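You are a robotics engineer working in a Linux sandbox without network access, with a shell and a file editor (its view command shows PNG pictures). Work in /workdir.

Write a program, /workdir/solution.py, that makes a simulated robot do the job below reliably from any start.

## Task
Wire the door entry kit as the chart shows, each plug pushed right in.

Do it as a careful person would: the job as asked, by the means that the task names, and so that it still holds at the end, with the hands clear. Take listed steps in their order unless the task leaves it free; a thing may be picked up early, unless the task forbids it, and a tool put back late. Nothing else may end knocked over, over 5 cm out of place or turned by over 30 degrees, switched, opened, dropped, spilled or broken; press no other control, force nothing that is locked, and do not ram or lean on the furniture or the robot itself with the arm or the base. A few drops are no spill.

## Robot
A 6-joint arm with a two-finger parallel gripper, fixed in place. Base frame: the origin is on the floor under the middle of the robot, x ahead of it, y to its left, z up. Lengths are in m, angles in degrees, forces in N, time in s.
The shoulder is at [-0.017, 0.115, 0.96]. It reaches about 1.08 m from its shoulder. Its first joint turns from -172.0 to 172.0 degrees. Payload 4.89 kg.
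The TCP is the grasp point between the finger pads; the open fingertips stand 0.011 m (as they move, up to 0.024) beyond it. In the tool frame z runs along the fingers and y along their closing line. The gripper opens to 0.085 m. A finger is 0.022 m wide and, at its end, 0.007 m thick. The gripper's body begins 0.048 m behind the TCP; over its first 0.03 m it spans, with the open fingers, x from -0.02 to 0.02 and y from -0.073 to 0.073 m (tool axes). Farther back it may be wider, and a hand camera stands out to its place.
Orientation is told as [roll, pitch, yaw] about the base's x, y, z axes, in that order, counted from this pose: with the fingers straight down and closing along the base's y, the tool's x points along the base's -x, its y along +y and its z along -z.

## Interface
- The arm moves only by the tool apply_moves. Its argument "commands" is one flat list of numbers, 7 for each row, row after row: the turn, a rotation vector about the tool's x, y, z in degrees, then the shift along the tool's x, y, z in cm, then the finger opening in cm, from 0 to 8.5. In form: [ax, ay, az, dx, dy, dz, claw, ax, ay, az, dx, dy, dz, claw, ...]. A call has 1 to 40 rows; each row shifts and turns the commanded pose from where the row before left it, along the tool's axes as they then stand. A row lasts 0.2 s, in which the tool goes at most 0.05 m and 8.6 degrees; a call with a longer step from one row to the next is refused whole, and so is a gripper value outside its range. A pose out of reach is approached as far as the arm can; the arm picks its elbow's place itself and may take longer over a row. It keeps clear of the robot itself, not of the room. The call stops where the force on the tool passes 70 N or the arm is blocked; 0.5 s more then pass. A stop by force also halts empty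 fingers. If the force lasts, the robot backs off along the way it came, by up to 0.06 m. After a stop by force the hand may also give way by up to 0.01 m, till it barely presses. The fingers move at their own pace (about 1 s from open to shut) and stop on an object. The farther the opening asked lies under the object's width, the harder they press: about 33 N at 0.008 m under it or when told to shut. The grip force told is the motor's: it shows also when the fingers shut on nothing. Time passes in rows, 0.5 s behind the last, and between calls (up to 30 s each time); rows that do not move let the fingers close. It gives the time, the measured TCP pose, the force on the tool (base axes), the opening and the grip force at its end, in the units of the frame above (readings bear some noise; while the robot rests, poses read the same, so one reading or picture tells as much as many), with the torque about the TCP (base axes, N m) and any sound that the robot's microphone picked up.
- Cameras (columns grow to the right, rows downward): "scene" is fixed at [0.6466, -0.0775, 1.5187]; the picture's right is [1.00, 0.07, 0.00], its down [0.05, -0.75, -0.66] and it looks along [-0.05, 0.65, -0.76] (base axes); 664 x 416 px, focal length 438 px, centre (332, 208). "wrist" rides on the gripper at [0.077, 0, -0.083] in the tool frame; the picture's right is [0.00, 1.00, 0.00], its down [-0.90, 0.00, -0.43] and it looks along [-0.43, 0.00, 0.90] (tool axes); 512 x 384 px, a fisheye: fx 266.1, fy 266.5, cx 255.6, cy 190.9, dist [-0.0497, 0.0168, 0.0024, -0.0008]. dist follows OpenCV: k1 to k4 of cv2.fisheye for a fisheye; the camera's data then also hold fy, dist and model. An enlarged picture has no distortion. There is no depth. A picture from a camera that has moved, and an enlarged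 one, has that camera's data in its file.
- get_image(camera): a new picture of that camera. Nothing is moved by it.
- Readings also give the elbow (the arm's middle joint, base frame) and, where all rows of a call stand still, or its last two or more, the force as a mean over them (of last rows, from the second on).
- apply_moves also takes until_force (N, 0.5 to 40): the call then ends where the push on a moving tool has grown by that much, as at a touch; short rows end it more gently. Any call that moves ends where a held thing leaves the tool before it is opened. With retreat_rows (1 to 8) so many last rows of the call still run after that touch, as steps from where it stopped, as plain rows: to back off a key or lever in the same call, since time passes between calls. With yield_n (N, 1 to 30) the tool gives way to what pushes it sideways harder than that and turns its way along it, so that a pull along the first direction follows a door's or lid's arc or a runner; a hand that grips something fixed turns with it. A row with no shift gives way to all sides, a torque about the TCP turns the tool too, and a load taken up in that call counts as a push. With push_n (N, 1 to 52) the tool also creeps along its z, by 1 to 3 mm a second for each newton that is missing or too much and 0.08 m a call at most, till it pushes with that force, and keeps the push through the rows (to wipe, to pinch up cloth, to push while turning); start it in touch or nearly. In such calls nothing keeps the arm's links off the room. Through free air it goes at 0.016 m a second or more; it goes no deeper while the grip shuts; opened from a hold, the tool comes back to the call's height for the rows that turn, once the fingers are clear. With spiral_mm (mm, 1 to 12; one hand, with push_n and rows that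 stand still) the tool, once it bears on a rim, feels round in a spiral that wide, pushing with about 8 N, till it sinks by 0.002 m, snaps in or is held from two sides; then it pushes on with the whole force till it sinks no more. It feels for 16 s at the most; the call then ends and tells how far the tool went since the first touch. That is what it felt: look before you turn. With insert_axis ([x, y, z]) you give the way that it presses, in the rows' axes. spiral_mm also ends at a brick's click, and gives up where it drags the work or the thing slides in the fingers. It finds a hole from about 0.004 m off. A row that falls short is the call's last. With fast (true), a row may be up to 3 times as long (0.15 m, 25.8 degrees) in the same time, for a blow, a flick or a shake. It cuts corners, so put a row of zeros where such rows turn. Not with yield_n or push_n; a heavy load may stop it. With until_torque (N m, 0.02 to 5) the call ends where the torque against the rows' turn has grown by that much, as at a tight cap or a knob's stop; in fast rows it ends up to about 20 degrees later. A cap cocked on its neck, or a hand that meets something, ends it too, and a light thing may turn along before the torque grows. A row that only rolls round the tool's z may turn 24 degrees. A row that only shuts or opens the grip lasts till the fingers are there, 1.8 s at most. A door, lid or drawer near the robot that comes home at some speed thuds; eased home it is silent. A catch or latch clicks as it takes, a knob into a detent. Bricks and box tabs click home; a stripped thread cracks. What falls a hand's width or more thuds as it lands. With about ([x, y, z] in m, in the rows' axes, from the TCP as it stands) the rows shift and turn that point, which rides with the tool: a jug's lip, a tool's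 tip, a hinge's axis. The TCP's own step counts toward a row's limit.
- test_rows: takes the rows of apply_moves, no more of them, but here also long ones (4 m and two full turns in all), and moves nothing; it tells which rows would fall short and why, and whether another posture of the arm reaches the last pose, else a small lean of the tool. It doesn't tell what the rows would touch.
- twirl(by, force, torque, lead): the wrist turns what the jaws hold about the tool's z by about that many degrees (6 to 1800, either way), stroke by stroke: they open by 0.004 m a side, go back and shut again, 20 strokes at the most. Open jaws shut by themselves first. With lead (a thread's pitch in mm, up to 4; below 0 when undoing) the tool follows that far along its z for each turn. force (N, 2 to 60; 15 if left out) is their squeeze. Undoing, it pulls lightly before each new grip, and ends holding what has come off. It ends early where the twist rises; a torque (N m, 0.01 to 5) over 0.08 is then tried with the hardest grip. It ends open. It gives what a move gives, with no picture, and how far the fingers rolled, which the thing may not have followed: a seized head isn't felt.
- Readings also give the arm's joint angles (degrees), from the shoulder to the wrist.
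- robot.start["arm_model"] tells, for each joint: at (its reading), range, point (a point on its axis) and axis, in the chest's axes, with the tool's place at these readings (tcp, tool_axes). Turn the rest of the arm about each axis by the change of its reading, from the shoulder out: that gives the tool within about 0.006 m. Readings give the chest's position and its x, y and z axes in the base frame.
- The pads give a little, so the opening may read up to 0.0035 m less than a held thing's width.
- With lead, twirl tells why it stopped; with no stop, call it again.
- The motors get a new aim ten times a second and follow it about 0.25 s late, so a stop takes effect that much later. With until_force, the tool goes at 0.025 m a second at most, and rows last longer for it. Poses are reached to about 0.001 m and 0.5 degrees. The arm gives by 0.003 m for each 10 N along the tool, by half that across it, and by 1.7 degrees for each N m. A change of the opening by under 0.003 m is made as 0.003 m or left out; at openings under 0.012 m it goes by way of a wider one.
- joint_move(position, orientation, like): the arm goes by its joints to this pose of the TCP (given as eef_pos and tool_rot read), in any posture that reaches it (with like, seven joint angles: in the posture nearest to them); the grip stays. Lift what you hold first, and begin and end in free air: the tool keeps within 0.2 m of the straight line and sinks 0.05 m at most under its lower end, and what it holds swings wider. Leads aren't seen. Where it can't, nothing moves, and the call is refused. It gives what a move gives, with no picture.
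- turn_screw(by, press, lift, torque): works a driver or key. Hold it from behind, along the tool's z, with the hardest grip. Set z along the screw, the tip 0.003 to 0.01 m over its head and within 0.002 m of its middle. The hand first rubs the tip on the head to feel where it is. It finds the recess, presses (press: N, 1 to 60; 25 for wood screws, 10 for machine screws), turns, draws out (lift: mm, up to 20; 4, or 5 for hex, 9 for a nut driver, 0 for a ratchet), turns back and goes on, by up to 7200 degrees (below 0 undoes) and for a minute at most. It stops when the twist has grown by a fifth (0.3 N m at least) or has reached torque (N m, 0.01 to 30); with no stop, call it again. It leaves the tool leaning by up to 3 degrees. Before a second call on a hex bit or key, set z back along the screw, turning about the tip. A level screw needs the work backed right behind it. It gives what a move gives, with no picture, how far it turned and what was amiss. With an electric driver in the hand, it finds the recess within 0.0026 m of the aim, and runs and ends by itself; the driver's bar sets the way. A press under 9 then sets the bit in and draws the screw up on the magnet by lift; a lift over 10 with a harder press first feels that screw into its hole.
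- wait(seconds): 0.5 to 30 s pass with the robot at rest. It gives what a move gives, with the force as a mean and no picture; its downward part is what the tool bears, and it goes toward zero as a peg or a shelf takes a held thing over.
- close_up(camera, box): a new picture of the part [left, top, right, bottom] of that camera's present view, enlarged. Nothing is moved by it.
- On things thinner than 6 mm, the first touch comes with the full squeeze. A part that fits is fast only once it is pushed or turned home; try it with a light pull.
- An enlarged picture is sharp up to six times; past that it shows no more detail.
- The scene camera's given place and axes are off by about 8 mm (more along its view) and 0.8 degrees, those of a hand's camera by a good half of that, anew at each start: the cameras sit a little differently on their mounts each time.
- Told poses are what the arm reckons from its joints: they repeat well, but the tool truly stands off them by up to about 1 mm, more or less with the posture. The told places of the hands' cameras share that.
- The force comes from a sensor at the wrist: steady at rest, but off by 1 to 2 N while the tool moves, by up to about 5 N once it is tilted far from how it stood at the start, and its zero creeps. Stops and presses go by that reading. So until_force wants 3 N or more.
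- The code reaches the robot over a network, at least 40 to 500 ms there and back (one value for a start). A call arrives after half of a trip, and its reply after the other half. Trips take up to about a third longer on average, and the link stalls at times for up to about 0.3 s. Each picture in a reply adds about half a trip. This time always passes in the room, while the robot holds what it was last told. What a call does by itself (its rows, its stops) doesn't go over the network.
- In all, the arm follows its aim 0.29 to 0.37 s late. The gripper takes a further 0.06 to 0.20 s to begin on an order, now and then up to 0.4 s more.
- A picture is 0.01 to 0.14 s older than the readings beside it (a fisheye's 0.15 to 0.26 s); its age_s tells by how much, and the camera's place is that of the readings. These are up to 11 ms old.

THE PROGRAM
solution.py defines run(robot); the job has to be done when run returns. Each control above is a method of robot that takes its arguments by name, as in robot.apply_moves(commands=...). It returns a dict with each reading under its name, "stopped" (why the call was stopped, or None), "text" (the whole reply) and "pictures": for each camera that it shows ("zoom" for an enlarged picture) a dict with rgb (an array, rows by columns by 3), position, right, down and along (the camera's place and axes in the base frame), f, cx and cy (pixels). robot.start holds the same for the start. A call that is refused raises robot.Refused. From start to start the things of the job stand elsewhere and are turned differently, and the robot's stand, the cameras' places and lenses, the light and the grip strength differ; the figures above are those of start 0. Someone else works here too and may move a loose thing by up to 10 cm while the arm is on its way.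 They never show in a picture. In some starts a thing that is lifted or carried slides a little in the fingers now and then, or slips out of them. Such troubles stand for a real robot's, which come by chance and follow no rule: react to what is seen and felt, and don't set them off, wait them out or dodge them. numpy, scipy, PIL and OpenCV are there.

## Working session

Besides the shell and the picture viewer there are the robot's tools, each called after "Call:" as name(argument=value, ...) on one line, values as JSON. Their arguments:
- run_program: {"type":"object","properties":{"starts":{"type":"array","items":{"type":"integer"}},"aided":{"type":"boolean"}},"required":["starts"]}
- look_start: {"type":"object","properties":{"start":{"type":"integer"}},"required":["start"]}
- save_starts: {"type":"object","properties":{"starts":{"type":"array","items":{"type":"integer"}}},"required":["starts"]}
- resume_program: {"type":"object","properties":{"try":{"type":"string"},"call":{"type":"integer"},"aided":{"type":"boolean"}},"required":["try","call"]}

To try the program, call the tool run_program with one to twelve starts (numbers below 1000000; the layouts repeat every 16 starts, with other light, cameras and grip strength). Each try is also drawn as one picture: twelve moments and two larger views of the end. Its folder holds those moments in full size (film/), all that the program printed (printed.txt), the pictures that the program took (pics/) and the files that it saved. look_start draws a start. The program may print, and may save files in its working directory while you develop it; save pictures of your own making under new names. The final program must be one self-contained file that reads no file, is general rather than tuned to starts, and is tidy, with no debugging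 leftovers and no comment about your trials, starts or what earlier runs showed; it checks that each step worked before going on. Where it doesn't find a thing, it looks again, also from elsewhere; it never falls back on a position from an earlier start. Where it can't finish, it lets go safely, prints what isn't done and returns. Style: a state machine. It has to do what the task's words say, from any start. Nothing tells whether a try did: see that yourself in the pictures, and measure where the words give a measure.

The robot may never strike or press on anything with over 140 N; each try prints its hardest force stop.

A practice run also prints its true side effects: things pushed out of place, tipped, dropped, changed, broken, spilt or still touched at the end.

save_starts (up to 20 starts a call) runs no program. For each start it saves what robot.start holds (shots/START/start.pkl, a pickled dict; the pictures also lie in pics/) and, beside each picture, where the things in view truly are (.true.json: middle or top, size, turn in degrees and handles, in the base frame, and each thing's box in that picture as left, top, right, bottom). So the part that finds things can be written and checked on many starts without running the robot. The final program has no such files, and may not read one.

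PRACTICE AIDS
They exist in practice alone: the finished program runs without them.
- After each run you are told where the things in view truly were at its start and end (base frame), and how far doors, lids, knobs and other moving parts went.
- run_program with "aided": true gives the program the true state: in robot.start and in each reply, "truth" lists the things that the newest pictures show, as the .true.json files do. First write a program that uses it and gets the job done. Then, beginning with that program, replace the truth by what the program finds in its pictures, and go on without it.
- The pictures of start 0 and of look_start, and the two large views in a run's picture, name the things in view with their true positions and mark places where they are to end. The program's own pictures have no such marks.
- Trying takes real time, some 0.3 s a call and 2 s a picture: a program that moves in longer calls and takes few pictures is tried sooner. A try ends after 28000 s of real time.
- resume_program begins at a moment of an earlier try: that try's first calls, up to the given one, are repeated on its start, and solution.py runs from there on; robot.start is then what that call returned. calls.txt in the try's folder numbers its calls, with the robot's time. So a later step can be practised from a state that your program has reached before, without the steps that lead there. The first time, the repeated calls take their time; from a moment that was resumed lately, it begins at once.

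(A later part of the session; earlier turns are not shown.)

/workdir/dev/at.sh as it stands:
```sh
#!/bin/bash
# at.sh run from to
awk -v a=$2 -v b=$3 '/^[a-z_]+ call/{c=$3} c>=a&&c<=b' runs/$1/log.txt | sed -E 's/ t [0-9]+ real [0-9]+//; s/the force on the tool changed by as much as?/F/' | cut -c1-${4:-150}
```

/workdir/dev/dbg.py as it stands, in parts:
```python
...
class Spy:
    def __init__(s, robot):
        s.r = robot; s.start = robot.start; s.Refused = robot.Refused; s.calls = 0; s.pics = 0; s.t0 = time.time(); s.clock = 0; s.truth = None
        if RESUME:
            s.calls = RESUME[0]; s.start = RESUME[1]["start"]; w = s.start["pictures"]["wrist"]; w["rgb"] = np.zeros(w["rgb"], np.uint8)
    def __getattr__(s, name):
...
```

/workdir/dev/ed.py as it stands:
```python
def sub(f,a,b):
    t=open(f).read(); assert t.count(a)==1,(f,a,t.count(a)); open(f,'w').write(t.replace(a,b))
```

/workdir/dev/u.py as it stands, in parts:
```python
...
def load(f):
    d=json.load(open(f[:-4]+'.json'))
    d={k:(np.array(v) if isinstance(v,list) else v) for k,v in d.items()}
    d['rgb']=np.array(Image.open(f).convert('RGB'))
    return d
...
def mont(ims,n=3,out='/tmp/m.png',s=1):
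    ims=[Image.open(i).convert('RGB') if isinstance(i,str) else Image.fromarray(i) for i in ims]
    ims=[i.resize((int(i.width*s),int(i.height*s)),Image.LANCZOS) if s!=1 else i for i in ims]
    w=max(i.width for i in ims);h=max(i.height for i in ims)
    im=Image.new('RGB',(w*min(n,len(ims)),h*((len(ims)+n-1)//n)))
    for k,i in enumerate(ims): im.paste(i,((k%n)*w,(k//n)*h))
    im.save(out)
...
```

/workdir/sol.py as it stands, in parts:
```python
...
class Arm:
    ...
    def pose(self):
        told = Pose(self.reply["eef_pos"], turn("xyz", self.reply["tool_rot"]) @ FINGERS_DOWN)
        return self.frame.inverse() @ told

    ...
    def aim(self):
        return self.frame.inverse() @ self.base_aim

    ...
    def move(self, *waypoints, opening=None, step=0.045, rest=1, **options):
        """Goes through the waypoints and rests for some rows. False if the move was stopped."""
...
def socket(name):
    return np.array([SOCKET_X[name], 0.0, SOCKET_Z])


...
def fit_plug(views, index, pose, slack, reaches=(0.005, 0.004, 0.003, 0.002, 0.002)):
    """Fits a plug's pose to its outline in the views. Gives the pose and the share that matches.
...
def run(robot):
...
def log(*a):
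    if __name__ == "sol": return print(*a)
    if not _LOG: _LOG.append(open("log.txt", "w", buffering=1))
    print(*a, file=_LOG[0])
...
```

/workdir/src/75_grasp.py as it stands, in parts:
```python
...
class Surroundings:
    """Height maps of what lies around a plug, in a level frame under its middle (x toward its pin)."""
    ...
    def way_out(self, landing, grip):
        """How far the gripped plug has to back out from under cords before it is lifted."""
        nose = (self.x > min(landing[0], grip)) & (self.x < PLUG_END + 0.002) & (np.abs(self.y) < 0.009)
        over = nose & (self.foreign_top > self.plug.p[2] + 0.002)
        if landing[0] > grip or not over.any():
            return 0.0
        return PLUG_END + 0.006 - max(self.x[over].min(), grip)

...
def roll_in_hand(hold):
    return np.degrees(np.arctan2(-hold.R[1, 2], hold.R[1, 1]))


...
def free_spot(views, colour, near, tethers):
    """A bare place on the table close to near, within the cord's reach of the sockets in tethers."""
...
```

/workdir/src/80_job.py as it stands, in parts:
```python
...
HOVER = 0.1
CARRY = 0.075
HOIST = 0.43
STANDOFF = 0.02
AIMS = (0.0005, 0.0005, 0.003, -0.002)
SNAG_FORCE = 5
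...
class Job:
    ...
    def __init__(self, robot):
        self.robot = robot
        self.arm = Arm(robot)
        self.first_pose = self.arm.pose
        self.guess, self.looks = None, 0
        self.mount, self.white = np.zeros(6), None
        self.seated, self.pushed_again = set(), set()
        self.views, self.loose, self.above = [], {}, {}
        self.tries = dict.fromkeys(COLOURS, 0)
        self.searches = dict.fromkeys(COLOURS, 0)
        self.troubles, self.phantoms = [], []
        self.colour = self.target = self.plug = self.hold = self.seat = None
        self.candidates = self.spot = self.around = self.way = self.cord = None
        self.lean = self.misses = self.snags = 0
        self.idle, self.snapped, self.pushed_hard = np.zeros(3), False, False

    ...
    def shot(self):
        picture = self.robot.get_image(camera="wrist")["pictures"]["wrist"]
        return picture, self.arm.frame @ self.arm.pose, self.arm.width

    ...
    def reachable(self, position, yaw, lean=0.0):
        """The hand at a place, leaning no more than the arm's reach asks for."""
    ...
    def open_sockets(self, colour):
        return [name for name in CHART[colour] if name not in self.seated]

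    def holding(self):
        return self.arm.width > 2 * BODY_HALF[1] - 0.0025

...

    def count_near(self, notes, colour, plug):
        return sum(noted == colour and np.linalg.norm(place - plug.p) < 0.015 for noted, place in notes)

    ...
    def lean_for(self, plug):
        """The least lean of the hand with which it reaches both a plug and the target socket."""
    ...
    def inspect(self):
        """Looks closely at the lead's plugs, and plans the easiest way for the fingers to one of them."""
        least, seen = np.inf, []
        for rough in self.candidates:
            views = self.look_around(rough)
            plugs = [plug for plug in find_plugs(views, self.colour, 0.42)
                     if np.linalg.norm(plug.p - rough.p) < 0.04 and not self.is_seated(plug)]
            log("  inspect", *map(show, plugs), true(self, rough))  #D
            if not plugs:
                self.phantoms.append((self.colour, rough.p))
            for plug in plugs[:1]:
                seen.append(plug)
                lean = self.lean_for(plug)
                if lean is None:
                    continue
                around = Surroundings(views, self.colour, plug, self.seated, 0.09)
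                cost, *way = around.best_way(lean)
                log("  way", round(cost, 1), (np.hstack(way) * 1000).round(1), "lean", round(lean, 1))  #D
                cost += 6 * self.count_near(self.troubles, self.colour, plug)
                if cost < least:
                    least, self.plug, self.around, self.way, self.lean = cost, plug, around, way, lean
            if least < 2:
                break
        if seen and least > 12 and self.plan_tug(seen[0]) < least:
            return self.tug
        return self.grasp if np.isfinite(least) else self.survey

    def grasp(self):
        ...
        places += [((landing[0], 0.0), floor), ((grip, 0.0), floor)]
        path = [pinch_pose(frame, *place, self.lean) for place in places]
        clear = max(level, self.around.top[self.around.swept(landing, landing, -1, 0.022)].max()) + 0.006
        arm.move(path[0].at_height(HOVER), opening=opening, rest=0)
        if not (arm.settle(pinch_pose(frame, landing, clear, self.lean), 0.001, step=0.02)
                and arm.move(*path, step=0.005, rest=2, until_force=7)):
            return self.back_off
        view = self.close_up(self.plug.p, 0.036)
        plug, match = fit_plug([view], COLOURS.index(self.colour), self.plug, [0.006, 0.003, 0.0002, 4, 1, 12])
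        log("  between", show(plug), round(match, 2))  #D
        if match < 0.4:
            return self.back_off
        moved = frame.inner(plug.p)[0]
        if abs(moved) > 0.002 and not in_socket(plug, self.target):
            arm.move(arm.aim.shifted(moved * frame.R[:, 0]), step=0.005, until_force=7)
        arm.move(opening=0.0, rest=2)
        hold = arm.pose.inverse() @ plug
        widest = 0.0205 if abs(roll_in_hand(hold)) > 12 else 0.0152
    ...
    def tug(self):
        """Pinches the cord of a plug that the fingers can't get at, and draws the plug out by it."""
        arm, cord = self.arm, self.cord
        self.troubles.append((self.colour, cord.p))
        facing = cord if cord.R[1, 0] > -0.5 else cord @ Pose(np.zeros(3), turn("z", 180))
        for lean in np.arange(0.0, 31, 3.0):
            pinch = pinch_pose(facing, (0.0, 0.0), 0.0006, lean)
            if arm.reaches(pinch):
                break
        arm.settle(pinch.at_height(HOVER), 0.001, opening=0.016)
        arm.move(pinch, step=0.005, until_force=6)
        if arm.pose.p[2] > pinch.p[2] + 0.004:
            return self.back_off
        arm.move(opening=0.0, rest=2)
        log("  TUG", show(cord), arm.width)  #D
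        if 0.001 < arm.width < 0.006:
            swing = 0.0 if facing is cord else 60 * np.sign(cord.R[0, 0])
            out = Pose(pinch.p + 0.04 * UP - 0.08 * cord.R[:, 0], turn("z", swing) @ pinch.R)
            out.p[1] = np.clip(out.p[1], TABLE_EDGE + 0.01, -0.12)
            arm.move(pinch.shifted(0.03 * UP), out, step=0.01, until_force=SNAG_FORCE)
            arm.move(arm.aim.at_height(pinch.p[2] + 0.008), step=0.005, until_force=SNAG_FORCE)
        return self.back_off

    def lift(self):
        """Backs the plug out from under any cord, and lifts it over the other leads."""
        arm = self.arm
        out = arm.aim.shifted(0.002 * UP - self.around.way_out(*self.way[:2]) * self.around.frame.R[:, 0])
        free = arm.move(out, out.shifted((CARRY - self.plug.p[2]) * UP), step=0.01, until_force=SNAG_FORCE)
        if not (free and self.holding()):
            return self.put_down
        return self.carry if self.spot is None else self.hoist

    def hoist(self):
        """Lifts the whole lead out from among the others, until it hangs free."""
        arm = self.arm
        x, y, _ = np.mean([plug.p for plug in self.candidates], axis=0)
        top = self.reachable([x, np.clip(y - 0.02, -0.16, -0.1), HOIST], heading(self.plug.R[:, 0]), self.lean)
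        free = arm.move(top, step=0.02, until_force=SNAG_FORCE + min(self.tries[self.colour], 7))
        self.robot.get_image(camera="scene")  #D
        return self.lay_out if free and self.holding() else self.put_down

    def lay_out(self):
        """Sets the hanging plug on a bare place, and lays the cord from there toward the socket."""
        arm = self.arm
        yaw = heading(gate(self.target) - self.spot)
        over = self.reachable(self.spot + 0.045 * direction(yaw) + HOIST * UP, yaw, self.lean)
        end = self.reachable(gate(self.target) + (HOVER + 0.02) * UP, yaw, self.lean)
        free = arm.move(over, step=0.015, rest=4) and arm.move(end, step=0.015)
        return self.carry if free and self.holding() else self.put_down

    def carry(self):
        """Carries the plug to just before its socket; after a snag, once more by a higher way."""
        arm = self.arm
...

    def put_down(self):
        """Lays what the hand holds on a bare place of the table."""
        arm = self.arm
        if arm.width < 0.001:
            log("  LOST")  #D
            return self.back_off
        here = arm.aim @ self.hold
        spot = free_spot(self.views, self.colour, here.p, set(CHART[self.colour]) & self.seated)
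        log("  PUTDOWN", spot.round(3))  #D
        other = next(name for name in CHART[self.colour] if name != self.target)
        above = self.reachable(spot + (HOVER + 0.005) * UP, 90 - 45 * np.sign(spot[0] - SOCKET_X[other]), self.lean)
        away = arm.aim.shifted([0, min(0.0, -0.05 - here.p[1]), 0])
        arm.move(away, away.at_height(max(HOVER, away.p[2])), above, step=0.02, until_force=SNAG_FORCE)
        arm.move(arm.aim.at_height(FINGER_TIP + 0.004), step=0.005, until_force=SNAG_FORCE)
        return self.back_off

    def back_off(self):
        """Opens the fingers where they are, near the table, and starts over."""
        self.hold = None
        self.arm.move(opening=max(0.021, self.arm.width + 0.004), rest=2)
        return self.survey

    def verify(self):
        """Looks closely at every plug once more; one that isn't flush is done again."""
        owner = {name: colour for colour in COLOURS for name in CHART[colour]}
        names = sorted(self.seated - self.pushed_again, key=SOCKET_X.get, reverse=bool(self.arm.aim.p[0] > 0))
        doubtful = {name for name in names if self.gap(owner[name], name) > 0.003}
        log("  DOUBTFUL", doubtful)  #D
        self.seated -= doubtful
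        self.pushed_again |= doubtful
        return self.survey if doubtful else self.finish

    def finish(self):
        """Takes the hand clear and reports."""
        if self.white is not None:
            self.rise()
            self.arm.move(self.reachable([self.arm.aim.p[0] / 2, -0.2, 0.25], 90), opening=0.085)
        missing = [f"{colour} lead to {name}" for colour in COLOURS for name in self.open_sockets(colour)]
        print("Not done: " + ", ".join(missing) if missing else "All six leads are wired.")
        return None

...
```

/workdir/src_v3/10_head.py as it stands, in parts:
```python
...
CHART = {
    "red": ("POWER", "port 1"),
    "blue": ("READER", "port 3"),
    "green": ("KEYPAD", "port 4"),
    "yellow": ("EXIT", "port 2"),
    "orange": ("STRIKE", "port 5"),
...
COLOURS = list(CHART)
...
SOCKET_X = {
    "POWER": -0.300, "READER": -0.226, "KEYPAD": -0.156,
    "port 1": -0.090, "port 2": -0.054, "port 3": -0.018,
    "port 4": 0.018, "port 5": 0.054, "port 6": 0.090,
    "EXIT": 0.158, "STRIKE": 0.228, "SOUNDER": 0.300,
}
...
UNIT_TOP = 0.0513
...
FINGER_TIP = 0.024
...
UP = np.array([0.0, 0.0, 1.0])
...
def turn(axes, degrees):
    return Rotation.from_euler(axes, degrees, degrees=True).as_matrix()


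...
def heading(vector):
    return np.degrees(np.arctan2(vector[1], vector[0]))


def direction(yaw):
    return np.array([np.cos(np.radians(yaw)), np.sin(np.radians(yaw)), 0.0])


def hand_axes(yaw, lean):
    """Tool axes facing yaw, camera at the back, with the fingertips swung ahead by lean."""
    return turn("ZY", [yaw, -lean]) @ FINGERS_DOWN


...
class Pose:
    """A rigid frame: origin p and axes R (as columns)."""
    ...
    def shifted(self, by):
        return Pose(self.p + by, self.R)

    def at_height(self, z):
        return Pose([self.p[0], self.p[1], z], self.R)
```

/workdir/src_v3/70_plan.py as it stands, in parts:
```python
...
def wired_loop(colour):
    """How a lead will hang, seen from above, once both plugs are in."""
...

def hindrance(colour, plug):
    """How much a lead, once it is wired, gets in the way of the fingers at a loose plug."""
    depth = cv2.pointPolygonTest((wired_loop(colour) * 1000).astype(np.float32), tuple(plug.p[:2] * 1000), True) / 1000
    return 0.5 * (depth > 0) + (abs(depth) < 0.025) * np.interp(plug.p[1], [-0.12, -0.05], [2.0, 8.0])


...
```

View /tmp/m.png

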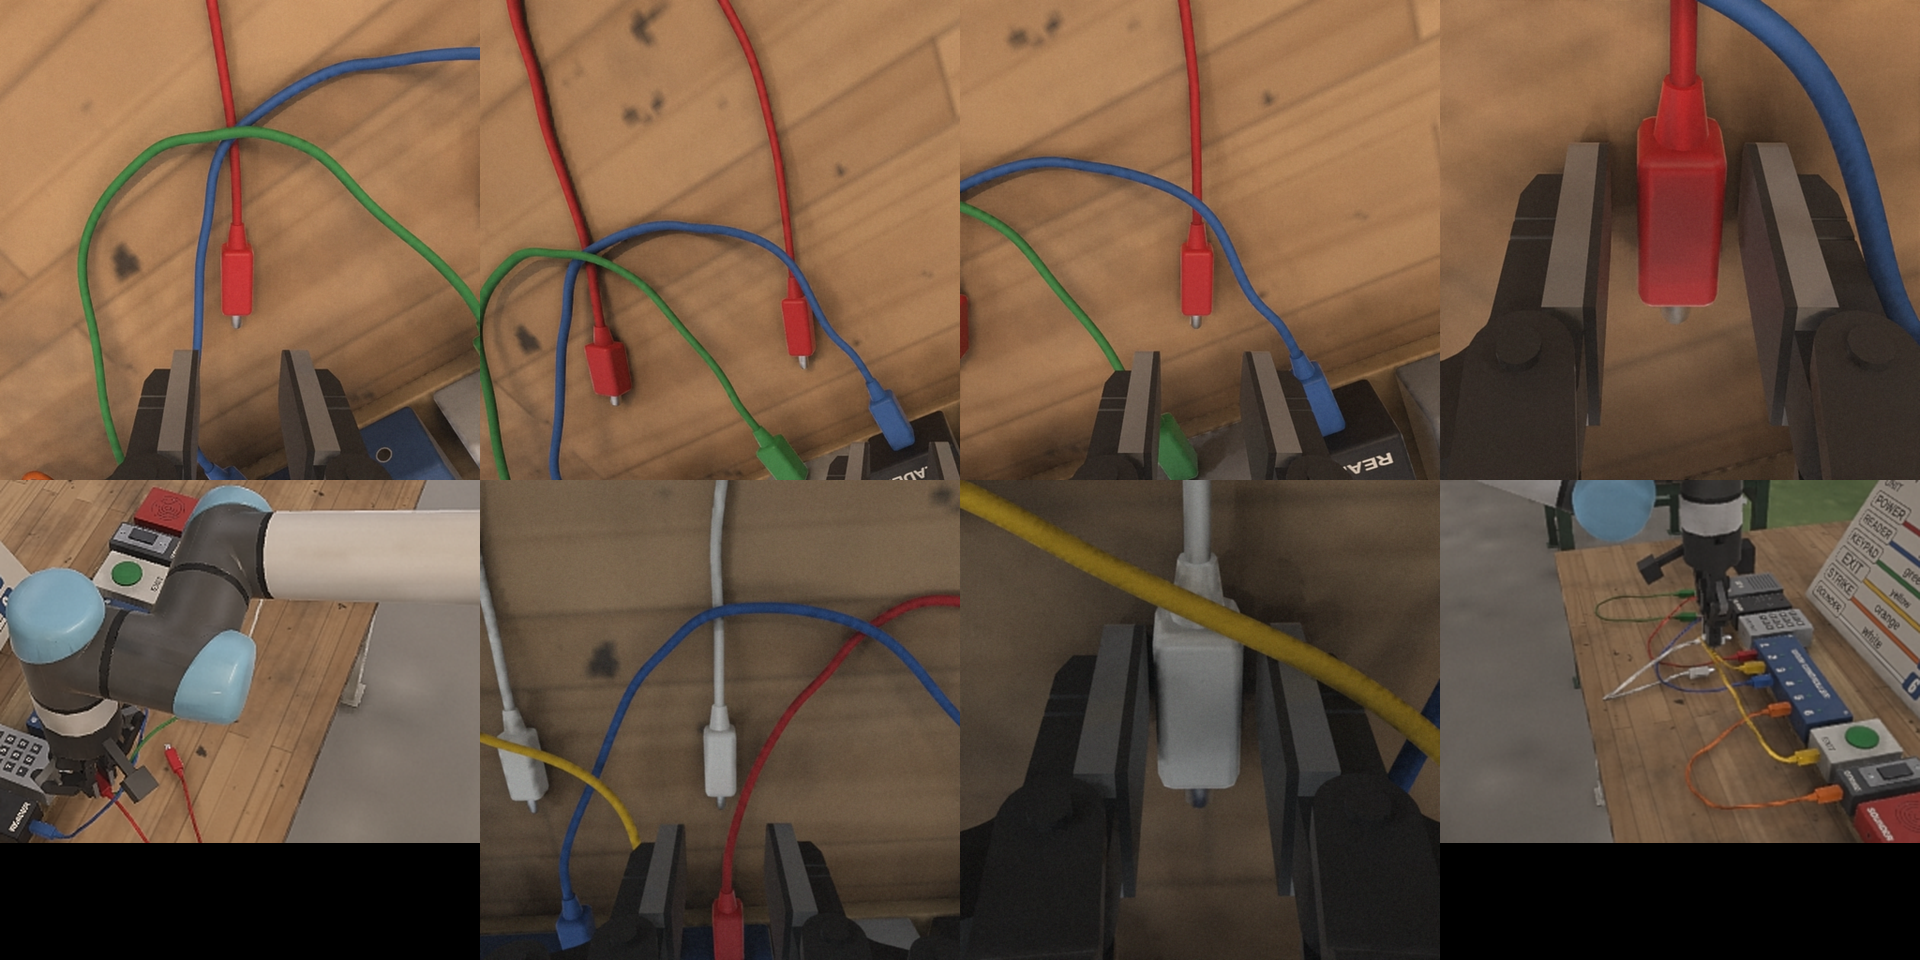

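```bash
cd /workdir && dev/at.sh 015_start18 228 325 | grep -v "^   [a-z]* \[" | grep -v "^order\|^survey\|^choose" | head -60; dev/at.sh 015_start26 100 160 | grep -v "^order\|^survey\|^choose\|press" | grep -v "^   [a-vy][a-z]* \[" | head -40; cat > /tmp/a.py <<'E'
from dev.u import *
ims=[]
for d,ids in (('runs/015_start18',[77,78,86,87,95,96,97,106]),):
    for i in ids:
        f=pic(d,i); im=Image.open(f).convert('RGB'); print(f,im.size)
        if 'scene' in f: im=im.crop((170,60,500,310))
        ims.append(np.array(im.resize((400,int(400*im.height/im.width)),Image.LANCZOS)))
mont(ims,4)
E
python3 /tmp/a.py
```

```text
CHOOSE white SOUNDER None
inspect call 230 pic 74
  inspect [316.1 -167.3 9.3 | -9.5 6.6 -1.8 s0.97] 
  way 0.6 [ 2.   0.   2.  23.   3.6] lean 0.0
grasp call 236 pic 77
  between [316.8 -168.3 9.4 | -10.5 6.5 -11.7] 0.8
  grip 0.0189 24.9 -12
back_off call 241 pic 78
CHOOSE white SOUNDER None
inspect call 253 pic 83
  inspect [316.5 -164.9 8.2 | -9.1 6.8 2.9 s0.90] 
  way 0.0 [-2.   0.  -2.  23.   2.5] lean 0.0
grasp call 259 pic 86
  between [319.2 -165.5 7.8 | -7.4 6.6 11.5] 0.69
  grip 0.0191 25.1 11
back_off call 265 pic 87
CHOOSE white SOUNDER None
inspect call 277 pic 92
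  inspect [316.4 -163.8 9.2 | -9.0 4.5 -28.9 s0.92] 
  way 0.0 [-2.   0.  -2.  23.   3.5] lean 0.0
grasp call 283 pic 95
  between [317.4 -165.0 9.7 | -9.3 4.3 -30.8] 1.0
  grip 0.0191 24.5 -31
lift call 289 pic 96
carry call 290 pic 96
align call 291 pic 96
  hold [300.1 -35.7 33.7 | 90.3 -0.1 0.5] [-0.8  0.6  0.1] 
  socket [-0.3  0.   0.5]
enter call 293 pic 97
put_down call 293 pic 97
  PUTDOWN [ 0.3   -0.126  0.   ]
back_off call 295 pic 97
CHOOSE white SOUNDER None
inspect call 307 pic 102
  inspect [306.5 -136.1 12.6 | 68.8 12.5 -8.3 s0.98] 
  way 0.0 [-2.   0.  -2.  23.   6.9] lean 0.0
grasp call 313 pic 105
  between [306.3 -137.5 12.9 | 68.6 12.5 -8.1] 0.98
  grip 0.0141 24.2 -8
lift call 318 pic 106
carry call 319 pic 106
align call 320 pic 106
  hold [300.6 -35.2 32.9 | 89.6 0.1 0.0] [-0.6 -0.   0.3] 
  socket [-0.6  0.   0.2]
enter call 322 pic 107
  press -0.003 [ 0.1 -7.2  1.5] [  0.1 -15.8   5.2] None
push call 324 pic 107
  press 0.001 [-0.1 -2.9  1.5] [  0.2 -15.1   5.6] snap
  press -0.0021 [-0.  -2.9  1.3] [ 1.1 -5.4  3.7] None
CHOOSE white port 6 [ 0.348 -0.126  0.   ]
inspect call 108 pic 39
  inspect [-119.0 -66.0 7.3 | 97.8 -0.3 -0.1 s1.00] 
  way 0.0 [-2.   0.  -2.  23.   1.6] lean 0.3
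grasp call 114 pic 42
  between [-118.8 -66.9 7.3 | 97.9 -0.3 0.0] 1.0
  grip 0.0141 33.5 0
lift call 120 pic 43
hoist call 121 pic 43
lay_out call 123 pic 44
carry call 125 pic 44
align call 126 pic 44
  hold [89.3 -36.4 34.4 | 90.1 -0.1 0.0] [-0.9  1.   0.1] 
  socket [-0.2  0.   0.5]
enter call 128 pic 45
push call 130 pic 45
release call 133 pic 45
  SEATED white port 6
   white [182.4 -173.3 11.4 | -119.9 12.7 0.1 s0.93]
CHOOSE white SOUNDER None
inspect call 145 pic 50
  inspect [184.9 -176.0 11.8 | -102.3 10.7 4.2 s0.78] 
  tugcost inf
   white [184.8 -174.6 10.4 | -102.0 9.1 8.6 s0.94] [95.0 -77.6 29.9 | 125.8 1.6 -2.6 s0.32]
runs/015_start18/pics/274_zoom.png (512, 512)
runs/015_start18/pics/279_zoom.png (512, 512)
runs/015_start18/pics/299_zoom.png (512, 512)
runs/015_start18/pics/303_zoom.png (512, 512)
runs/015_start18/pics/324_zoom.png (512, 512)
runs/015_start18/pics/329_zoom.png (512, 512)
runs/015_start18/pics/335_zoom.png (512, 512)
runs/015_start18/pics/360_zoom.png (512, 512)
```

View /tmp/m.png

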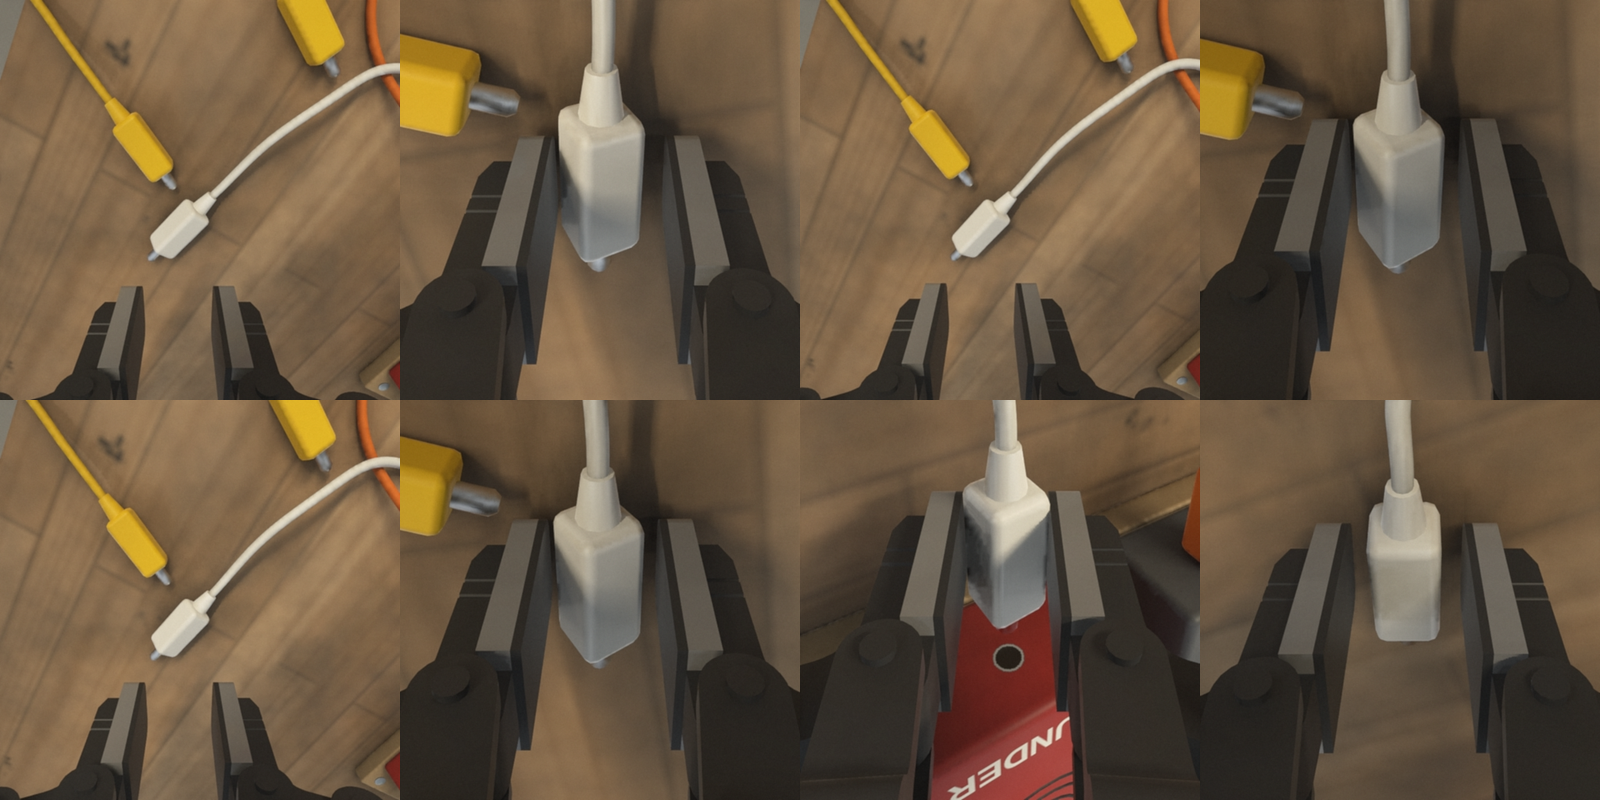

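```bash
cd /workdir && cat dev/ed.py dev/build.py && cat > /tmp/e.py <<'E'
from dev.ed import sub
J='src/80_job.py'
sub('src/70_plan.py','''def hindrance(colour, plug):
    """How much a lead, once it is wired, gets in the way of the fingers at a loose plug."""
    depth = cv2.pointPolygonTest((wired_loop(colour) * 1000).astype(np.float32), tuple(plug.p[:2] * 1000), True) / 1000
    return 0.5 * (depth > 0)''','''def depth_in_loop(colour, plug):
    """How far inside a wired lead's loop a plug lies; below 0 if it lies outside."""
    return cv2.pointPolygonTest((wired_loop(colour) * 1000).astype(np.float32), tuple(plug.p[:2] * 1000), True) / 1000


def hindrance(colour, plug):
    """How much a lead, once it is wired, gets in the way of the fingers at a loose plug."""
    depth = depth_in_loop(colour, plug)
    return 1.0 * (depth > 0)''')
sub('src/75_grasp.py','''    return np.degrees(np.arctan2(-hold.R[1, 2], hold.R[1, 1]))''','''    """How far a plug's faces are rolled against the pads."""
    return (np.degrees(np.arctan2(-hold.R[1, 2], hold.R[1, 1])) + 45) % 90 - 45''')
sub('src/10_head.py','''    def at_height(self, z):''','''    def turned(self, axis, degrees):
        return Pose(self.p, self.R @ turn(axis, degrees))

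    def at_height(self, z):''')
sub(J,'''    def count_near(self''','''    def in_loop(self, plug):
        return any(depth_in_loop(colour, plug) > -0.01 for colour in COLOURS if not self.open_sockets(colour))

    def count_near(self''')
sub(J,'''                lean = self.lean_for(plug)
                if lean is None:
                    continue
                around = Surroundings(views, self.colour, plug, self.seated, 0.09)
''','''                facing = plug if self.lean_for(plug) is not None else plug.turned("z", 180)
                lean = self.lean_for(facing)
                if lean is None:
                    continue
                around = Surroundings(views, self.colour, facing, self.seated, 0.09)
''')
sub(J,'''                cost += 6 * self.count_near(self.troubles, self.colour, plug)
''','''                cost += 6 * self.count_near(self.troubles, self.colour, plug) + 4 * (facing is not plug)
                cost += 3 * (self.spot is not None and self.in_loop(plug))
''')
sub(J,'''        plug, match = fit_plug([view], COLOURS.index(self.colour), self.plug, [0.006, 0.003, 0.0002, 4, 1, 12])
''','''        fits = [fit_plug([view], COLOURS.index(self.colour), self.plug.turned("x", roll),
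                         [0.006, 0.003, 0.0002, 4, 1, 12]) for roll in (0, 30, -30)]
        plug, match = fits[np.argmax([fit[1] - 0.1 * (fit is not fits[0]) for fit in fits])]
''')
sub(J,'''        facing = cord if cord.R[1, 0] > -0.5 else cord @ Pose(np.zeros(3), turn("z", 180))''','''        facing = cord if cord.R[1, 0] > -0.5 else cord.turned("z", 180)''')
a=open(J).read()
i=a.index('    def lift(self):'); j=a.index('    def lay_out(self):')
a=a[:i]+'''    def lift(self):
        """Backs the plug out from under any cord, and lifts it over the other leads."""
        arm = self.arm
        out = arm.aim.shifted(0.002 * UP - self.around.way_out(*self.way[:2]) * self.around.frame.R[:, 0])
        self.route = [out.shifted((CARRY - self.plug.p[2]) * UP)]
        if not (arm.move(out, *self.route, step=0.01, until_force=SNAG_FORCE) and self.holding()):
            return self.lower
        if self.hold.R[0, 0] > 0:
            return self.put_down
        return self.carry if self.spot is None else self.hoist

    def hoist(self):
        """Tips the plug nose up, so that other cords slide off its tail, and lifts the lead until it hangs free."""
        arm = self.arm
        yaw = heading(self.plug.R[:, 0])
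        place = [arm.aim.p[0], -0.045 if self.in_loop(self.plug) else arm.aim.p[1], HOVER + 0.01]
        tipped = next(filter(arm.reaches, (Pose(place, hand_axes(yaw, lean)) for lean in (55, 45, 35))), arm.aim)
        x, y, _ = np.mean([plug.p for plug in self.candidates], axis=0)
        top = self.reachable([x, np.clip(y - 0.02, -0.16, -0.1), HOIST], yaw, self.lean)
        for goal in filter(arm.reaches, (tipped, tipped.at_height(CLEAR), top)):
            if not arm.move(goal, step=0.02, rest=0, until_force=SNAG_FORCE + min(self.tries[self.colour], 4)):
                self.robot.get_image(camera="scene"), self.shot()  #D
                arm.move(*self.route[::-1], step=0.01)
                return self.put_down if goal is top else self.lower
            self.route.append(goal)
        self.robot.get_image(camera="scene")  #D
        return self.lay_out if self.holding() else self.put_down

'''+a[j:]
i=a.index('    def put_down(self):'); j=a.index('    def verify(self):')
a=a[:i]+'''    def put_down(self):
        """Takes the plug over a bare place of the table, its tail toward the lead's other socket."""
        arm = self.arm
        if arm.width < 0.001:
            return self.lower
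        here = arm.aim @ self.hold
        spot = free_spot(self.views, self.colour, here.p, set(CHART[self.colour]) & self.seated)
        log("  PUTDOWN", spot.round(3))  #D
        side = np.copysign(1, spot[0] - next(SOCKET_X[name] for name in CHART[self.colour] if name != self.target))
        yaw = 90 + 100 * side if self.hold.R[0, 0] > 0 else 90 - 45 * side
        away = arm.aim.shifted([0, min(0.0, -0.05 - here.p[1]), 0])
        arm.move(away, away.at_height(max(HOVER, away.p[2])), self.reachable(spot + HOVER * UP, yaw, self.lean),
                 step=0.02, until_force=SNAG_FORCE)
        return self.lower

    def lower(self):
        """Lowers whatever the fingers still hold until it rests."""
        arm = self.arm
        if arm.width < 0.001: log("  LOST")  #D
        for _ in range(3):
            if arm.width > 0.001:
                arm.move(arm.aim.at_height(FINGER_TIP + 0.004), step=0.005, until_force=SNAG_FORCE)
            if arm.pose.p[2] < UNIT_TOP + FINGER_TIP + 0.01:
                break
        return self.back_off

    def back_off(self):
        """Opens the fingers where they are, and rises gently until no cord can hang on them."""
        arm = self.arm
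        self.hold = None
        arm.move(opening=max(0.021, min(arm.width + 0.004, 0.085)), rest=2)
        yaw = heading(arm.aim.R[:, 1]) - 90
        for swing in (0, 180, 90, -90):
            top = self.reachable(arm.aim.at_height(CLEAR).p, yaw, self.lean)
            if arm.move(arm.aim.at_height(max(HOVER, arm.aim.p[2])), top, step=0.01, until_force=SNAG_FORCE):
                break
            log("  HOOKED")  #D
            self.robot.get_image(camera="scene"), self.shot()  #D
            slack = arm.aim.at_height(max(HOVER, arm.aim.p[2] - 0.04))
            arm.move(slack, step=0.01, opening=0.035 if swing % 180 else 0.0, until_force=3 * SNAG_FORCE)
            arm.move(slack.shifted(0.04 * direction(yaw + swing)), step=0.01, until_force=SNAG_FORCE)
        return self.survey

'''+a[j:]
a=a.replace("HOIST = 0.43\n","CLEAR = 0.25\nHOIST = 0.43\n").replace("self.troubles, self.phantoms = [], []","self.troubles, self.phantoms, self.route = [], [], []")
open(J,'w').write(a)
E
cp -r src src_v4; python3 /tmp/e.py && python3 dev/resume.py 015_start16 320; python3 -c "
import pickle
for d,c in (('015_start20',350),('015_start28',400),('014_start11',340),('015_start26',140),('015_start18',230)):
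    f=open('runs/%s/check.pkl'%d,'rb');L=[]
    try:
        while True: L.append(pickle.load(f)[0])
    except EOFError: pass
    print(d,[x for x in L if x<=c][-1])
"; sed -n 300,312p runs/015_start16/calls.txt | cut -c1-100
```

```text
def sub(f,a,b):
    t=open(f).read(); assert t.count(a)==1,(f,a,t.count(a)); open(f,'w').write(t.replace(a,b))
import glob,sys,re
parts=[open(f).read() for f in sorted(glob.glob('/workdir/src/[1-8]*.py'))]
mode=sys.argv[1]
if mode=='final':
    t=''.join(parts)
    t=''.join(l for l in t.splitlines(True) if not l.rstrip().endswith('#D'))
    t=t.rstrip()+'\n'
else:
    t=''.join(parts)+open('/workdir/dev/dbg.py').read()+(open(mode).read() if mode!='debug' else '')
open(sys.argv[2] if len(sys.argv)>2 else '/workdir/solution.py','w').write(t)
resume at call 306
015_start20 336
015_start28 384
014_start11 326
015_start26 135
015_start18 220
300 653.2 s apply_moves
301 655.7 s apply_moves
302 657.7 s apply_moves
303 659.4 s apply_moves
304 661.2 s apply_moves
305 663.0 s apply_moves
306 664.5 s apply_moves
307 667.5 s apply_moves
308 667.8 s get_image
309 670.2 s apply_moves
310 670.5 s get_image
311 672.9 s apply_moves
312 673.3 s get_image
```

```bash
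cd /workdir && cat > dev/resume.py <<'E'
import sys,pickle,base64,subprocess
R=[]
for a in sys.argv[1:]:
    d,call=a.split('@');call=int(call)
    f=open('runs/%s/check.pkl'%d,'rb');L=[]
    try:
        while True: L.append(pickle.load(f))
    except EOFError: pass
    r=[x for x in L if x[0]<=call][-1];R.append(r);print(d,'resume at call',r[0])
open('/tmp/res.py','w').write('import base64\nRESUME=pickle.loads(base64.b64decode(%r))\n'%base64.b64encode(pickle.dumps(R)))
subprocess.run(['python3','dev/build.py','/tmp/res.py'])
E
python3 - <<'E'
from dev.ed import sub
sub('dev/dbg.py','''        if RESUME:
            s.calls''','''        global RESUME
        if RESUME:
            RESUME = min(RESUME, key=lambda r: np.linalg.norm(r[1]["poses"][1][0] - robot.start["eef_pos"]))
            s.calls''')
E
python3 dev/resume.py 015_start16@320 015_start20@350 015_start28@400 014_start11@340 015_start26@140 015_start18@230
```

```text
015_start16 resume at call 306
015_start20 resume at call 336
015_start28 resume at call 384
014_start11 resume at call 326
015_start26 resume at call 135
015_start18 resume at call 220
```

Call:
resume_program(try="015_start16", call=306, aided=true)

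```text
start 16: the program ran to its end; ended at 1047 s after 195 calls; force stops 0; side effects: none; picture: runs/016_start16/film.png
truly, at the start (base frame, m): red lead middle [0.415, 0.615, 0.744]; red plug middle [0.489, 0.715, 0.747], turned -57.0 degrees; red plug middle [0.523, 0.629, 0.747], turned -52.0 degrees; blue lead middle [0.584, 0.486, 0.746]; blue plug middle [0.608, 0.575, 0.747], turned -21.0 degrees; blue plug middle [0.692, 0.543, 0.747], turned -21.0 degrees; green lead middle [0.37, 0.687, 0.744]; green plug middle [0.391, 0.807, 0.747], turned -29.0 degrees; green plug middle [0.463, 0.748, 0.747], turned -29.0 degrees; yellow lead middle [0.738, 0.216, 0.743]; yellow plug middle [0.726, 0.332, 0.747], turned -17.0 degrees; yellow plug middle [0.812, 0.306, 0.747], turned -17.0 degrees; orange lead middle [0.494, 0.425, 0.742]; orange plug middle [0.592, 0.487, 0.747], turned -81.0 degrees; orange plug middle [0.606, 0.398, 0.747], turned -81.0 degrees; white lead middle [0.481, 0.555, 0.744]
truly, at the end (base frame, m): red lead middle [0.432, 0.727, 0.763]; red plug middle [0.575, 0.702, 0.774], turned -45.0 degrees; red plug middle [0.427, 0.851, 0.774], turned -45.0 degrees; blue lead middle [0.48, 0.667, 0.756]; blue plug middle [0.479, 0.798, 0.774], turned -45.0 degrees; blue plug middle [0.625, 0.651, 0.774], turned -46.0 degrees; green lead middle [0.519, 0.618, 0.755]; green plug middle [0.528, 0.748, 0.774], turned -44.0 degrees; green plug middle [0.651, 0.626, 0.774], turned -46.0 degrees; yellow lead middle [0.607, 0.537, 0.757]; yellow plug middle [0.6, 0.676, 0.774], turned -45.0 degrees; yellow plug middle [0.75, 0.527, 0.773], turned -45.0 degrees; orange lead middle [0.717, 0.502, 0.754]; orange plug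 middle [0.8, 0.478, 0.774], turned -45.0 degrees; orange plug middle [0.676, 0.6, 0.774], turned -45.0 degrees; white lead middle [0.712, 0.446, 0.752]
All six leads are wired.
```

Call:
resume_program(try="015_start20", call=336, aided=true)

```text
start 20: the program ran to its end; ended at 1240 s after 251 calls; force stops 0; side effects: none; picture: runs/017_start20/film.png
truly, at the start (base frame, m): red lead middle [0.418, 0.551, 0.743]; red plug middle [0.476, 0.651, 0.747], turned -53.0 degrees; red plug middle [0.53, 0.58, 0.747], turned -53.0 degrees; blue lead middle [0.567, 0.435, 0.744]; blue plug middle [0.612, 0.542, 0.747], turned -46.0 degrees; blue plug middle [0.675, 0.477, 0.747], turned -46.0 degrees; green lead middle [0.362, 0.712, 0.743]; green plug middle [0.428, 0.808, 0.747], turned -58.0 degrees; green plug middle [0.477, 0.732, 0.747], turned -58.0 degrees; yellow lead middle [0.811, 0.236, 0.743]; yellow plug middle [0.887, 0.323, 0.747], turned -64.0 degrees; yellow plug middle [0.927, 0.242, 0.747], turned -64.0 degrees; orange lead middle [0.629, 0.344, 0.743]; orange plug middle [0.701, 0.435, 0.747], turned -61.0 degrees; orange plug middle [0.744, 0.356, 0.747], turned -61.0 degrees; white lead middle [0.543, 0.471, 0.743]
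truly, at the end (base frame, m): red lead middle [0.506, 0.64, 0.755]; red plug middle [0.498, 0.78, 0.774], turned -44.0 degrees; red plug middle [0.646, 0.632, 0.774], turned -46.0 degrees; blue lead middle [0.557, 0.587, 0.757]; blue plug middle [0.55, 0.728, 0.774], turned -44.0 degrees; blue plug middle [0.697, 0.581, 0.774], turned -46.0 degrees; green lead middle [0.587, 0.549, 0.759]; green plug middle [0.599, 0.678, 0.774], turned -44.0 degrees; green plug middle [0.722, 0.555, 0.775], turned -45.0 degrees; yellow lead middle [0.685, 0.466, 0.76]; yellow plug middle [0.821, 0.457, 0.774], turned -45.0 degrees; yellow plug middle [0.671, 0.607, 0.774], turned -46.0 degrees; orange lead middle [0.738, 0.4, 0.753]; orange plug middle [0.748, 0.53, 0.774], turned -44.0 degrees; orange plug middle [0.87, 0.406, 0.774], turned -46.0 degrees; white lead middle [0.822, 0.364, 0.763]
All six leads are wired.
```

```bash
cd /workdir && python3 dev/sum.py '01[67]_*'
```

```text
== 016_start16 finish call 500 pic 62 t 1044 real 442 | All six leads are wired. | Fmax 20.6 grip ['29.8']
    r:1, r:POW, y:2, y:EXI
== 017_start20 finish call 586 pic 80 t 1236 real 612 | All six leads are wired. | Fmax 27.8 grip ['38.5']
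    w:6, w:SOU, g:KEY slid[-2.4, -2.4, 0.4]T[-0.3, -0.5, -1.7] 85@452/37 MISS@455/38 feel1.0, g:4 MISS@495/49 feel-1.4 MISS@504/50 MISS@508/51 MISS@512/52 put_down@516/53 <S 15: F>@517/53 back_off@518/53, g:4
```

```bash
cd /workdir && dev/at.sh 017_start20 425 552 | grep -v "^   [a-z]* \[" | grep -v "^order\|^survey\|^choose" | head -100
```

```text
CHOOSE green KEYPAD [ 0.064 -0.208  0.   ]
inspect call 426 pic 29
  inspect [-280.4 -64.9 7.6 | 76.7 -3.0 -3.5 s0.89] T[-0.0, 0.8, -1.2] 90
  way 5.4 [ -2.  -18.   -2.   23.    1.9] lean 3.0
  inspect [-368.2 -45.5 7.8 | 77.2 -1.8 -3.9 s0.99] T[-0.2, -0.3, -0.7] 90
  way 0.0 [-2.   0.  -2.  23.   2.1] lean 1.8
grasp call 438 pic 35
  between [-368.5 -45.8 7.8 | 77.2 -1.8 -3.1] 1.0
  grip 0.014 38.9 -3
lift call 444 pic 36
hoist call 445 pic 36
lay_out call 449 pic 37
carry call 451 pic 37
align call 452 pic 37
  hold [-156.0 -35.4 34.5 | 90.0 -0.2 0.1] [-2.4 -2.4  0.4] T[-0.3, -0.5, -1.7] 85
  socket [-0.6  0.   0.6]
enter call 455 pic 38
  press -0.003 [ -0.3 -10.7   0.1] [  1.3 -27.8   5.2] None
  MISS
align call 457 pic 38
  hold [-156.3 -35.4 34.0 | 90.1 -0.1 0.0] [-0.3 -0.   0.2] T[0.7, 1.6, -2.2] 85
  socket [-0.7  0.   0.6]
feel call 459 pic 39
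  FEEL 1.0 [-0.2 0.7 19.2 | 180.0 -0.2 180.0]
enter call 462 pic 39
  press -0.003 [ 0.3 -5.6  1.5] [  0.6 -11.    4. ] None
push call 465 pic 39
  press 0.001 [ 0.4 -2.3  1.1] [  0.9 -13.2   3.5] snap
  press -0.0015 [ 0.2 -2.3  1. ] [ 1.  -6.3  2.6] None
release call 467 pic 39
  SEATED green KEYPAD
CHOOSE green port 4 None
inspect call 479 pic 44
  inspect [73.0 -209.0 7.2 | 0.4 -1.4 -1.7 s0.98] T[0.2, -0.3, -0.5] 90
  way 0.0 [-2.   0.  -2.  23.   1.5] lean 1.4
grasp call 485 pic 47
  between [73.4 -208.6 7.2 | 0.6 -1.3 -0.9] 1.0
  grip 0.014 38.9 -1
lift call 491 pic 48
carry call 492 pic 48
align call 493 pic 48
  hold [18.5 -35.0 34.6 | 89.8 -0.5 0.1] [-0.9  1.1  0.6] T[-0.2, 1.4, -3.8] 117
  socket [0. 0. 0.]
enter call 495 pic 49
  press -0.003 [-0.1 -8.7  0.7] [ -1.5 -21.    3.3] None
  MISS
align call 499 pic 49
  hold [17.8 -35.3 33.6 | 89.9 -0.2 0.1] [-1.3  0.6  0.2] T[0.5, 1.7, -3.7] 116
  socket [0. 0. 0.]
feel call 501 pic 50
  FEEL -1.4 [-1.4 0.9 16.9 | 180.0 0.1 180.0]
enter call 504 pic 50
  press -0.003 [  0.7 -10.   -0. ] [  0.3 -25.7   4.4] None
  MISS
align call 506 pic 50
  hold [18.9 -34.8 34.1 | 89.8 0.1 -0.3] [-0.8  0.5 -0. ] T[0.9, 2.6, -5.3] 118
  socket [0. 0. 0.]
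enter call 508 pic 51
  press -0.003 [ 0.3 -9.8 -0.3] [ -0.4 -25.1   4.4] None
  MISS
align call 510 pic 51
  hold [18.4 -36.2 33.9 | 89.8 -0.2 0.0] [-0.3  1.4  0.1] T[0.6, 3.2, -5.1] 119
  socket [0. 0. 0.]
enter call 512 pic 52
  press -0.003 [-0.3 -9.4  0.9] [ -0.5 -22.1   4.2] None
  MISS
align call 514 pic 52
  hold [17.7 -36.1 34.3 | 89.9 0.1 -0.0] [-1.   0.3 -0.1] T[0.6, 2.4, -5.5] 118
put_down call 516 pic 53
  PUTDOWN [-0.012 -0.162  0.   ]
lower call 517 pic 53
STOP row 15: the force on the tool changed by as much  of 16 [ 0.4  0.9 10.2] [-0.3  0.7  1.9]
back_off call 518 pic 53
CHOOSE green port 4 None
inspect call 530 pic 58
  inspect [-5.1 -155.8 7.5 | 38.1 -1.6 -2.8 s0.99] T[0.6, 0.6, -1.0] 90
  way 0.0 [-2.   0.  -2.  23.   1.8] lean 1.6
grasp call 536 pic 61
  between [-5.3 -155.9 7.5 | 38.0 -1.6 -3.1] 0.99
  grip 0.014 39.3 -3
lift call 542 pic 62
carry call 543 pic 62
align call 544 pic 62
  hold [18.2 -36.1 33.8 | 89.8 0.2 0.1] [-1.   0.5  0.4] T[-0.5, 0.3, -0.9] 88
  socket [-0.4 -0.   0.5]
enter call 546 pic 63
  press -0.003 [ 0.2 -5.8  0.6] [ 0.8 -7.4  1.6] None
push call 548 pic 63
  press 0.001 [ 0.3 -1.7  0.6] [ 0.3 -8.3  1.7] snap
  press -0.0009 [ 0.3 -1.7  0.5] [-0.  -4.   0.8] None
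release call 550 pic 63
  SEATED green port 4
```

```bash
cd /workdir && cat > dev/pm.py <<'E'
import sys
from dev.u import *
ims=[];W=int(sys.argv[1]);n=int(sys.argv[2])
for a in sys.argv[3:]:
    d,ids=a.split(':')
    for i in ids.split(','):
        f=pic('runs/'+d,int(i)); im=Image.open(f).convert('RGB')
        if 'scene' in f: im=im.crop((130,30,540,340))
        ims.append(np.array(im.resize((W,int(W*im.height/im.width)),Image.LANCZOS)))
mont(ims,n)
E
ls runs/017_start20/pics | head -4; ls runs/017_start20/pics | wc -l; python3 dev/pm.py 400 4 017_start20:37,38,41,42,48,49,53,63
```

```text
386_wrist.json
386_wrist.png
388_wrist.json
388_wrist.png
160
```

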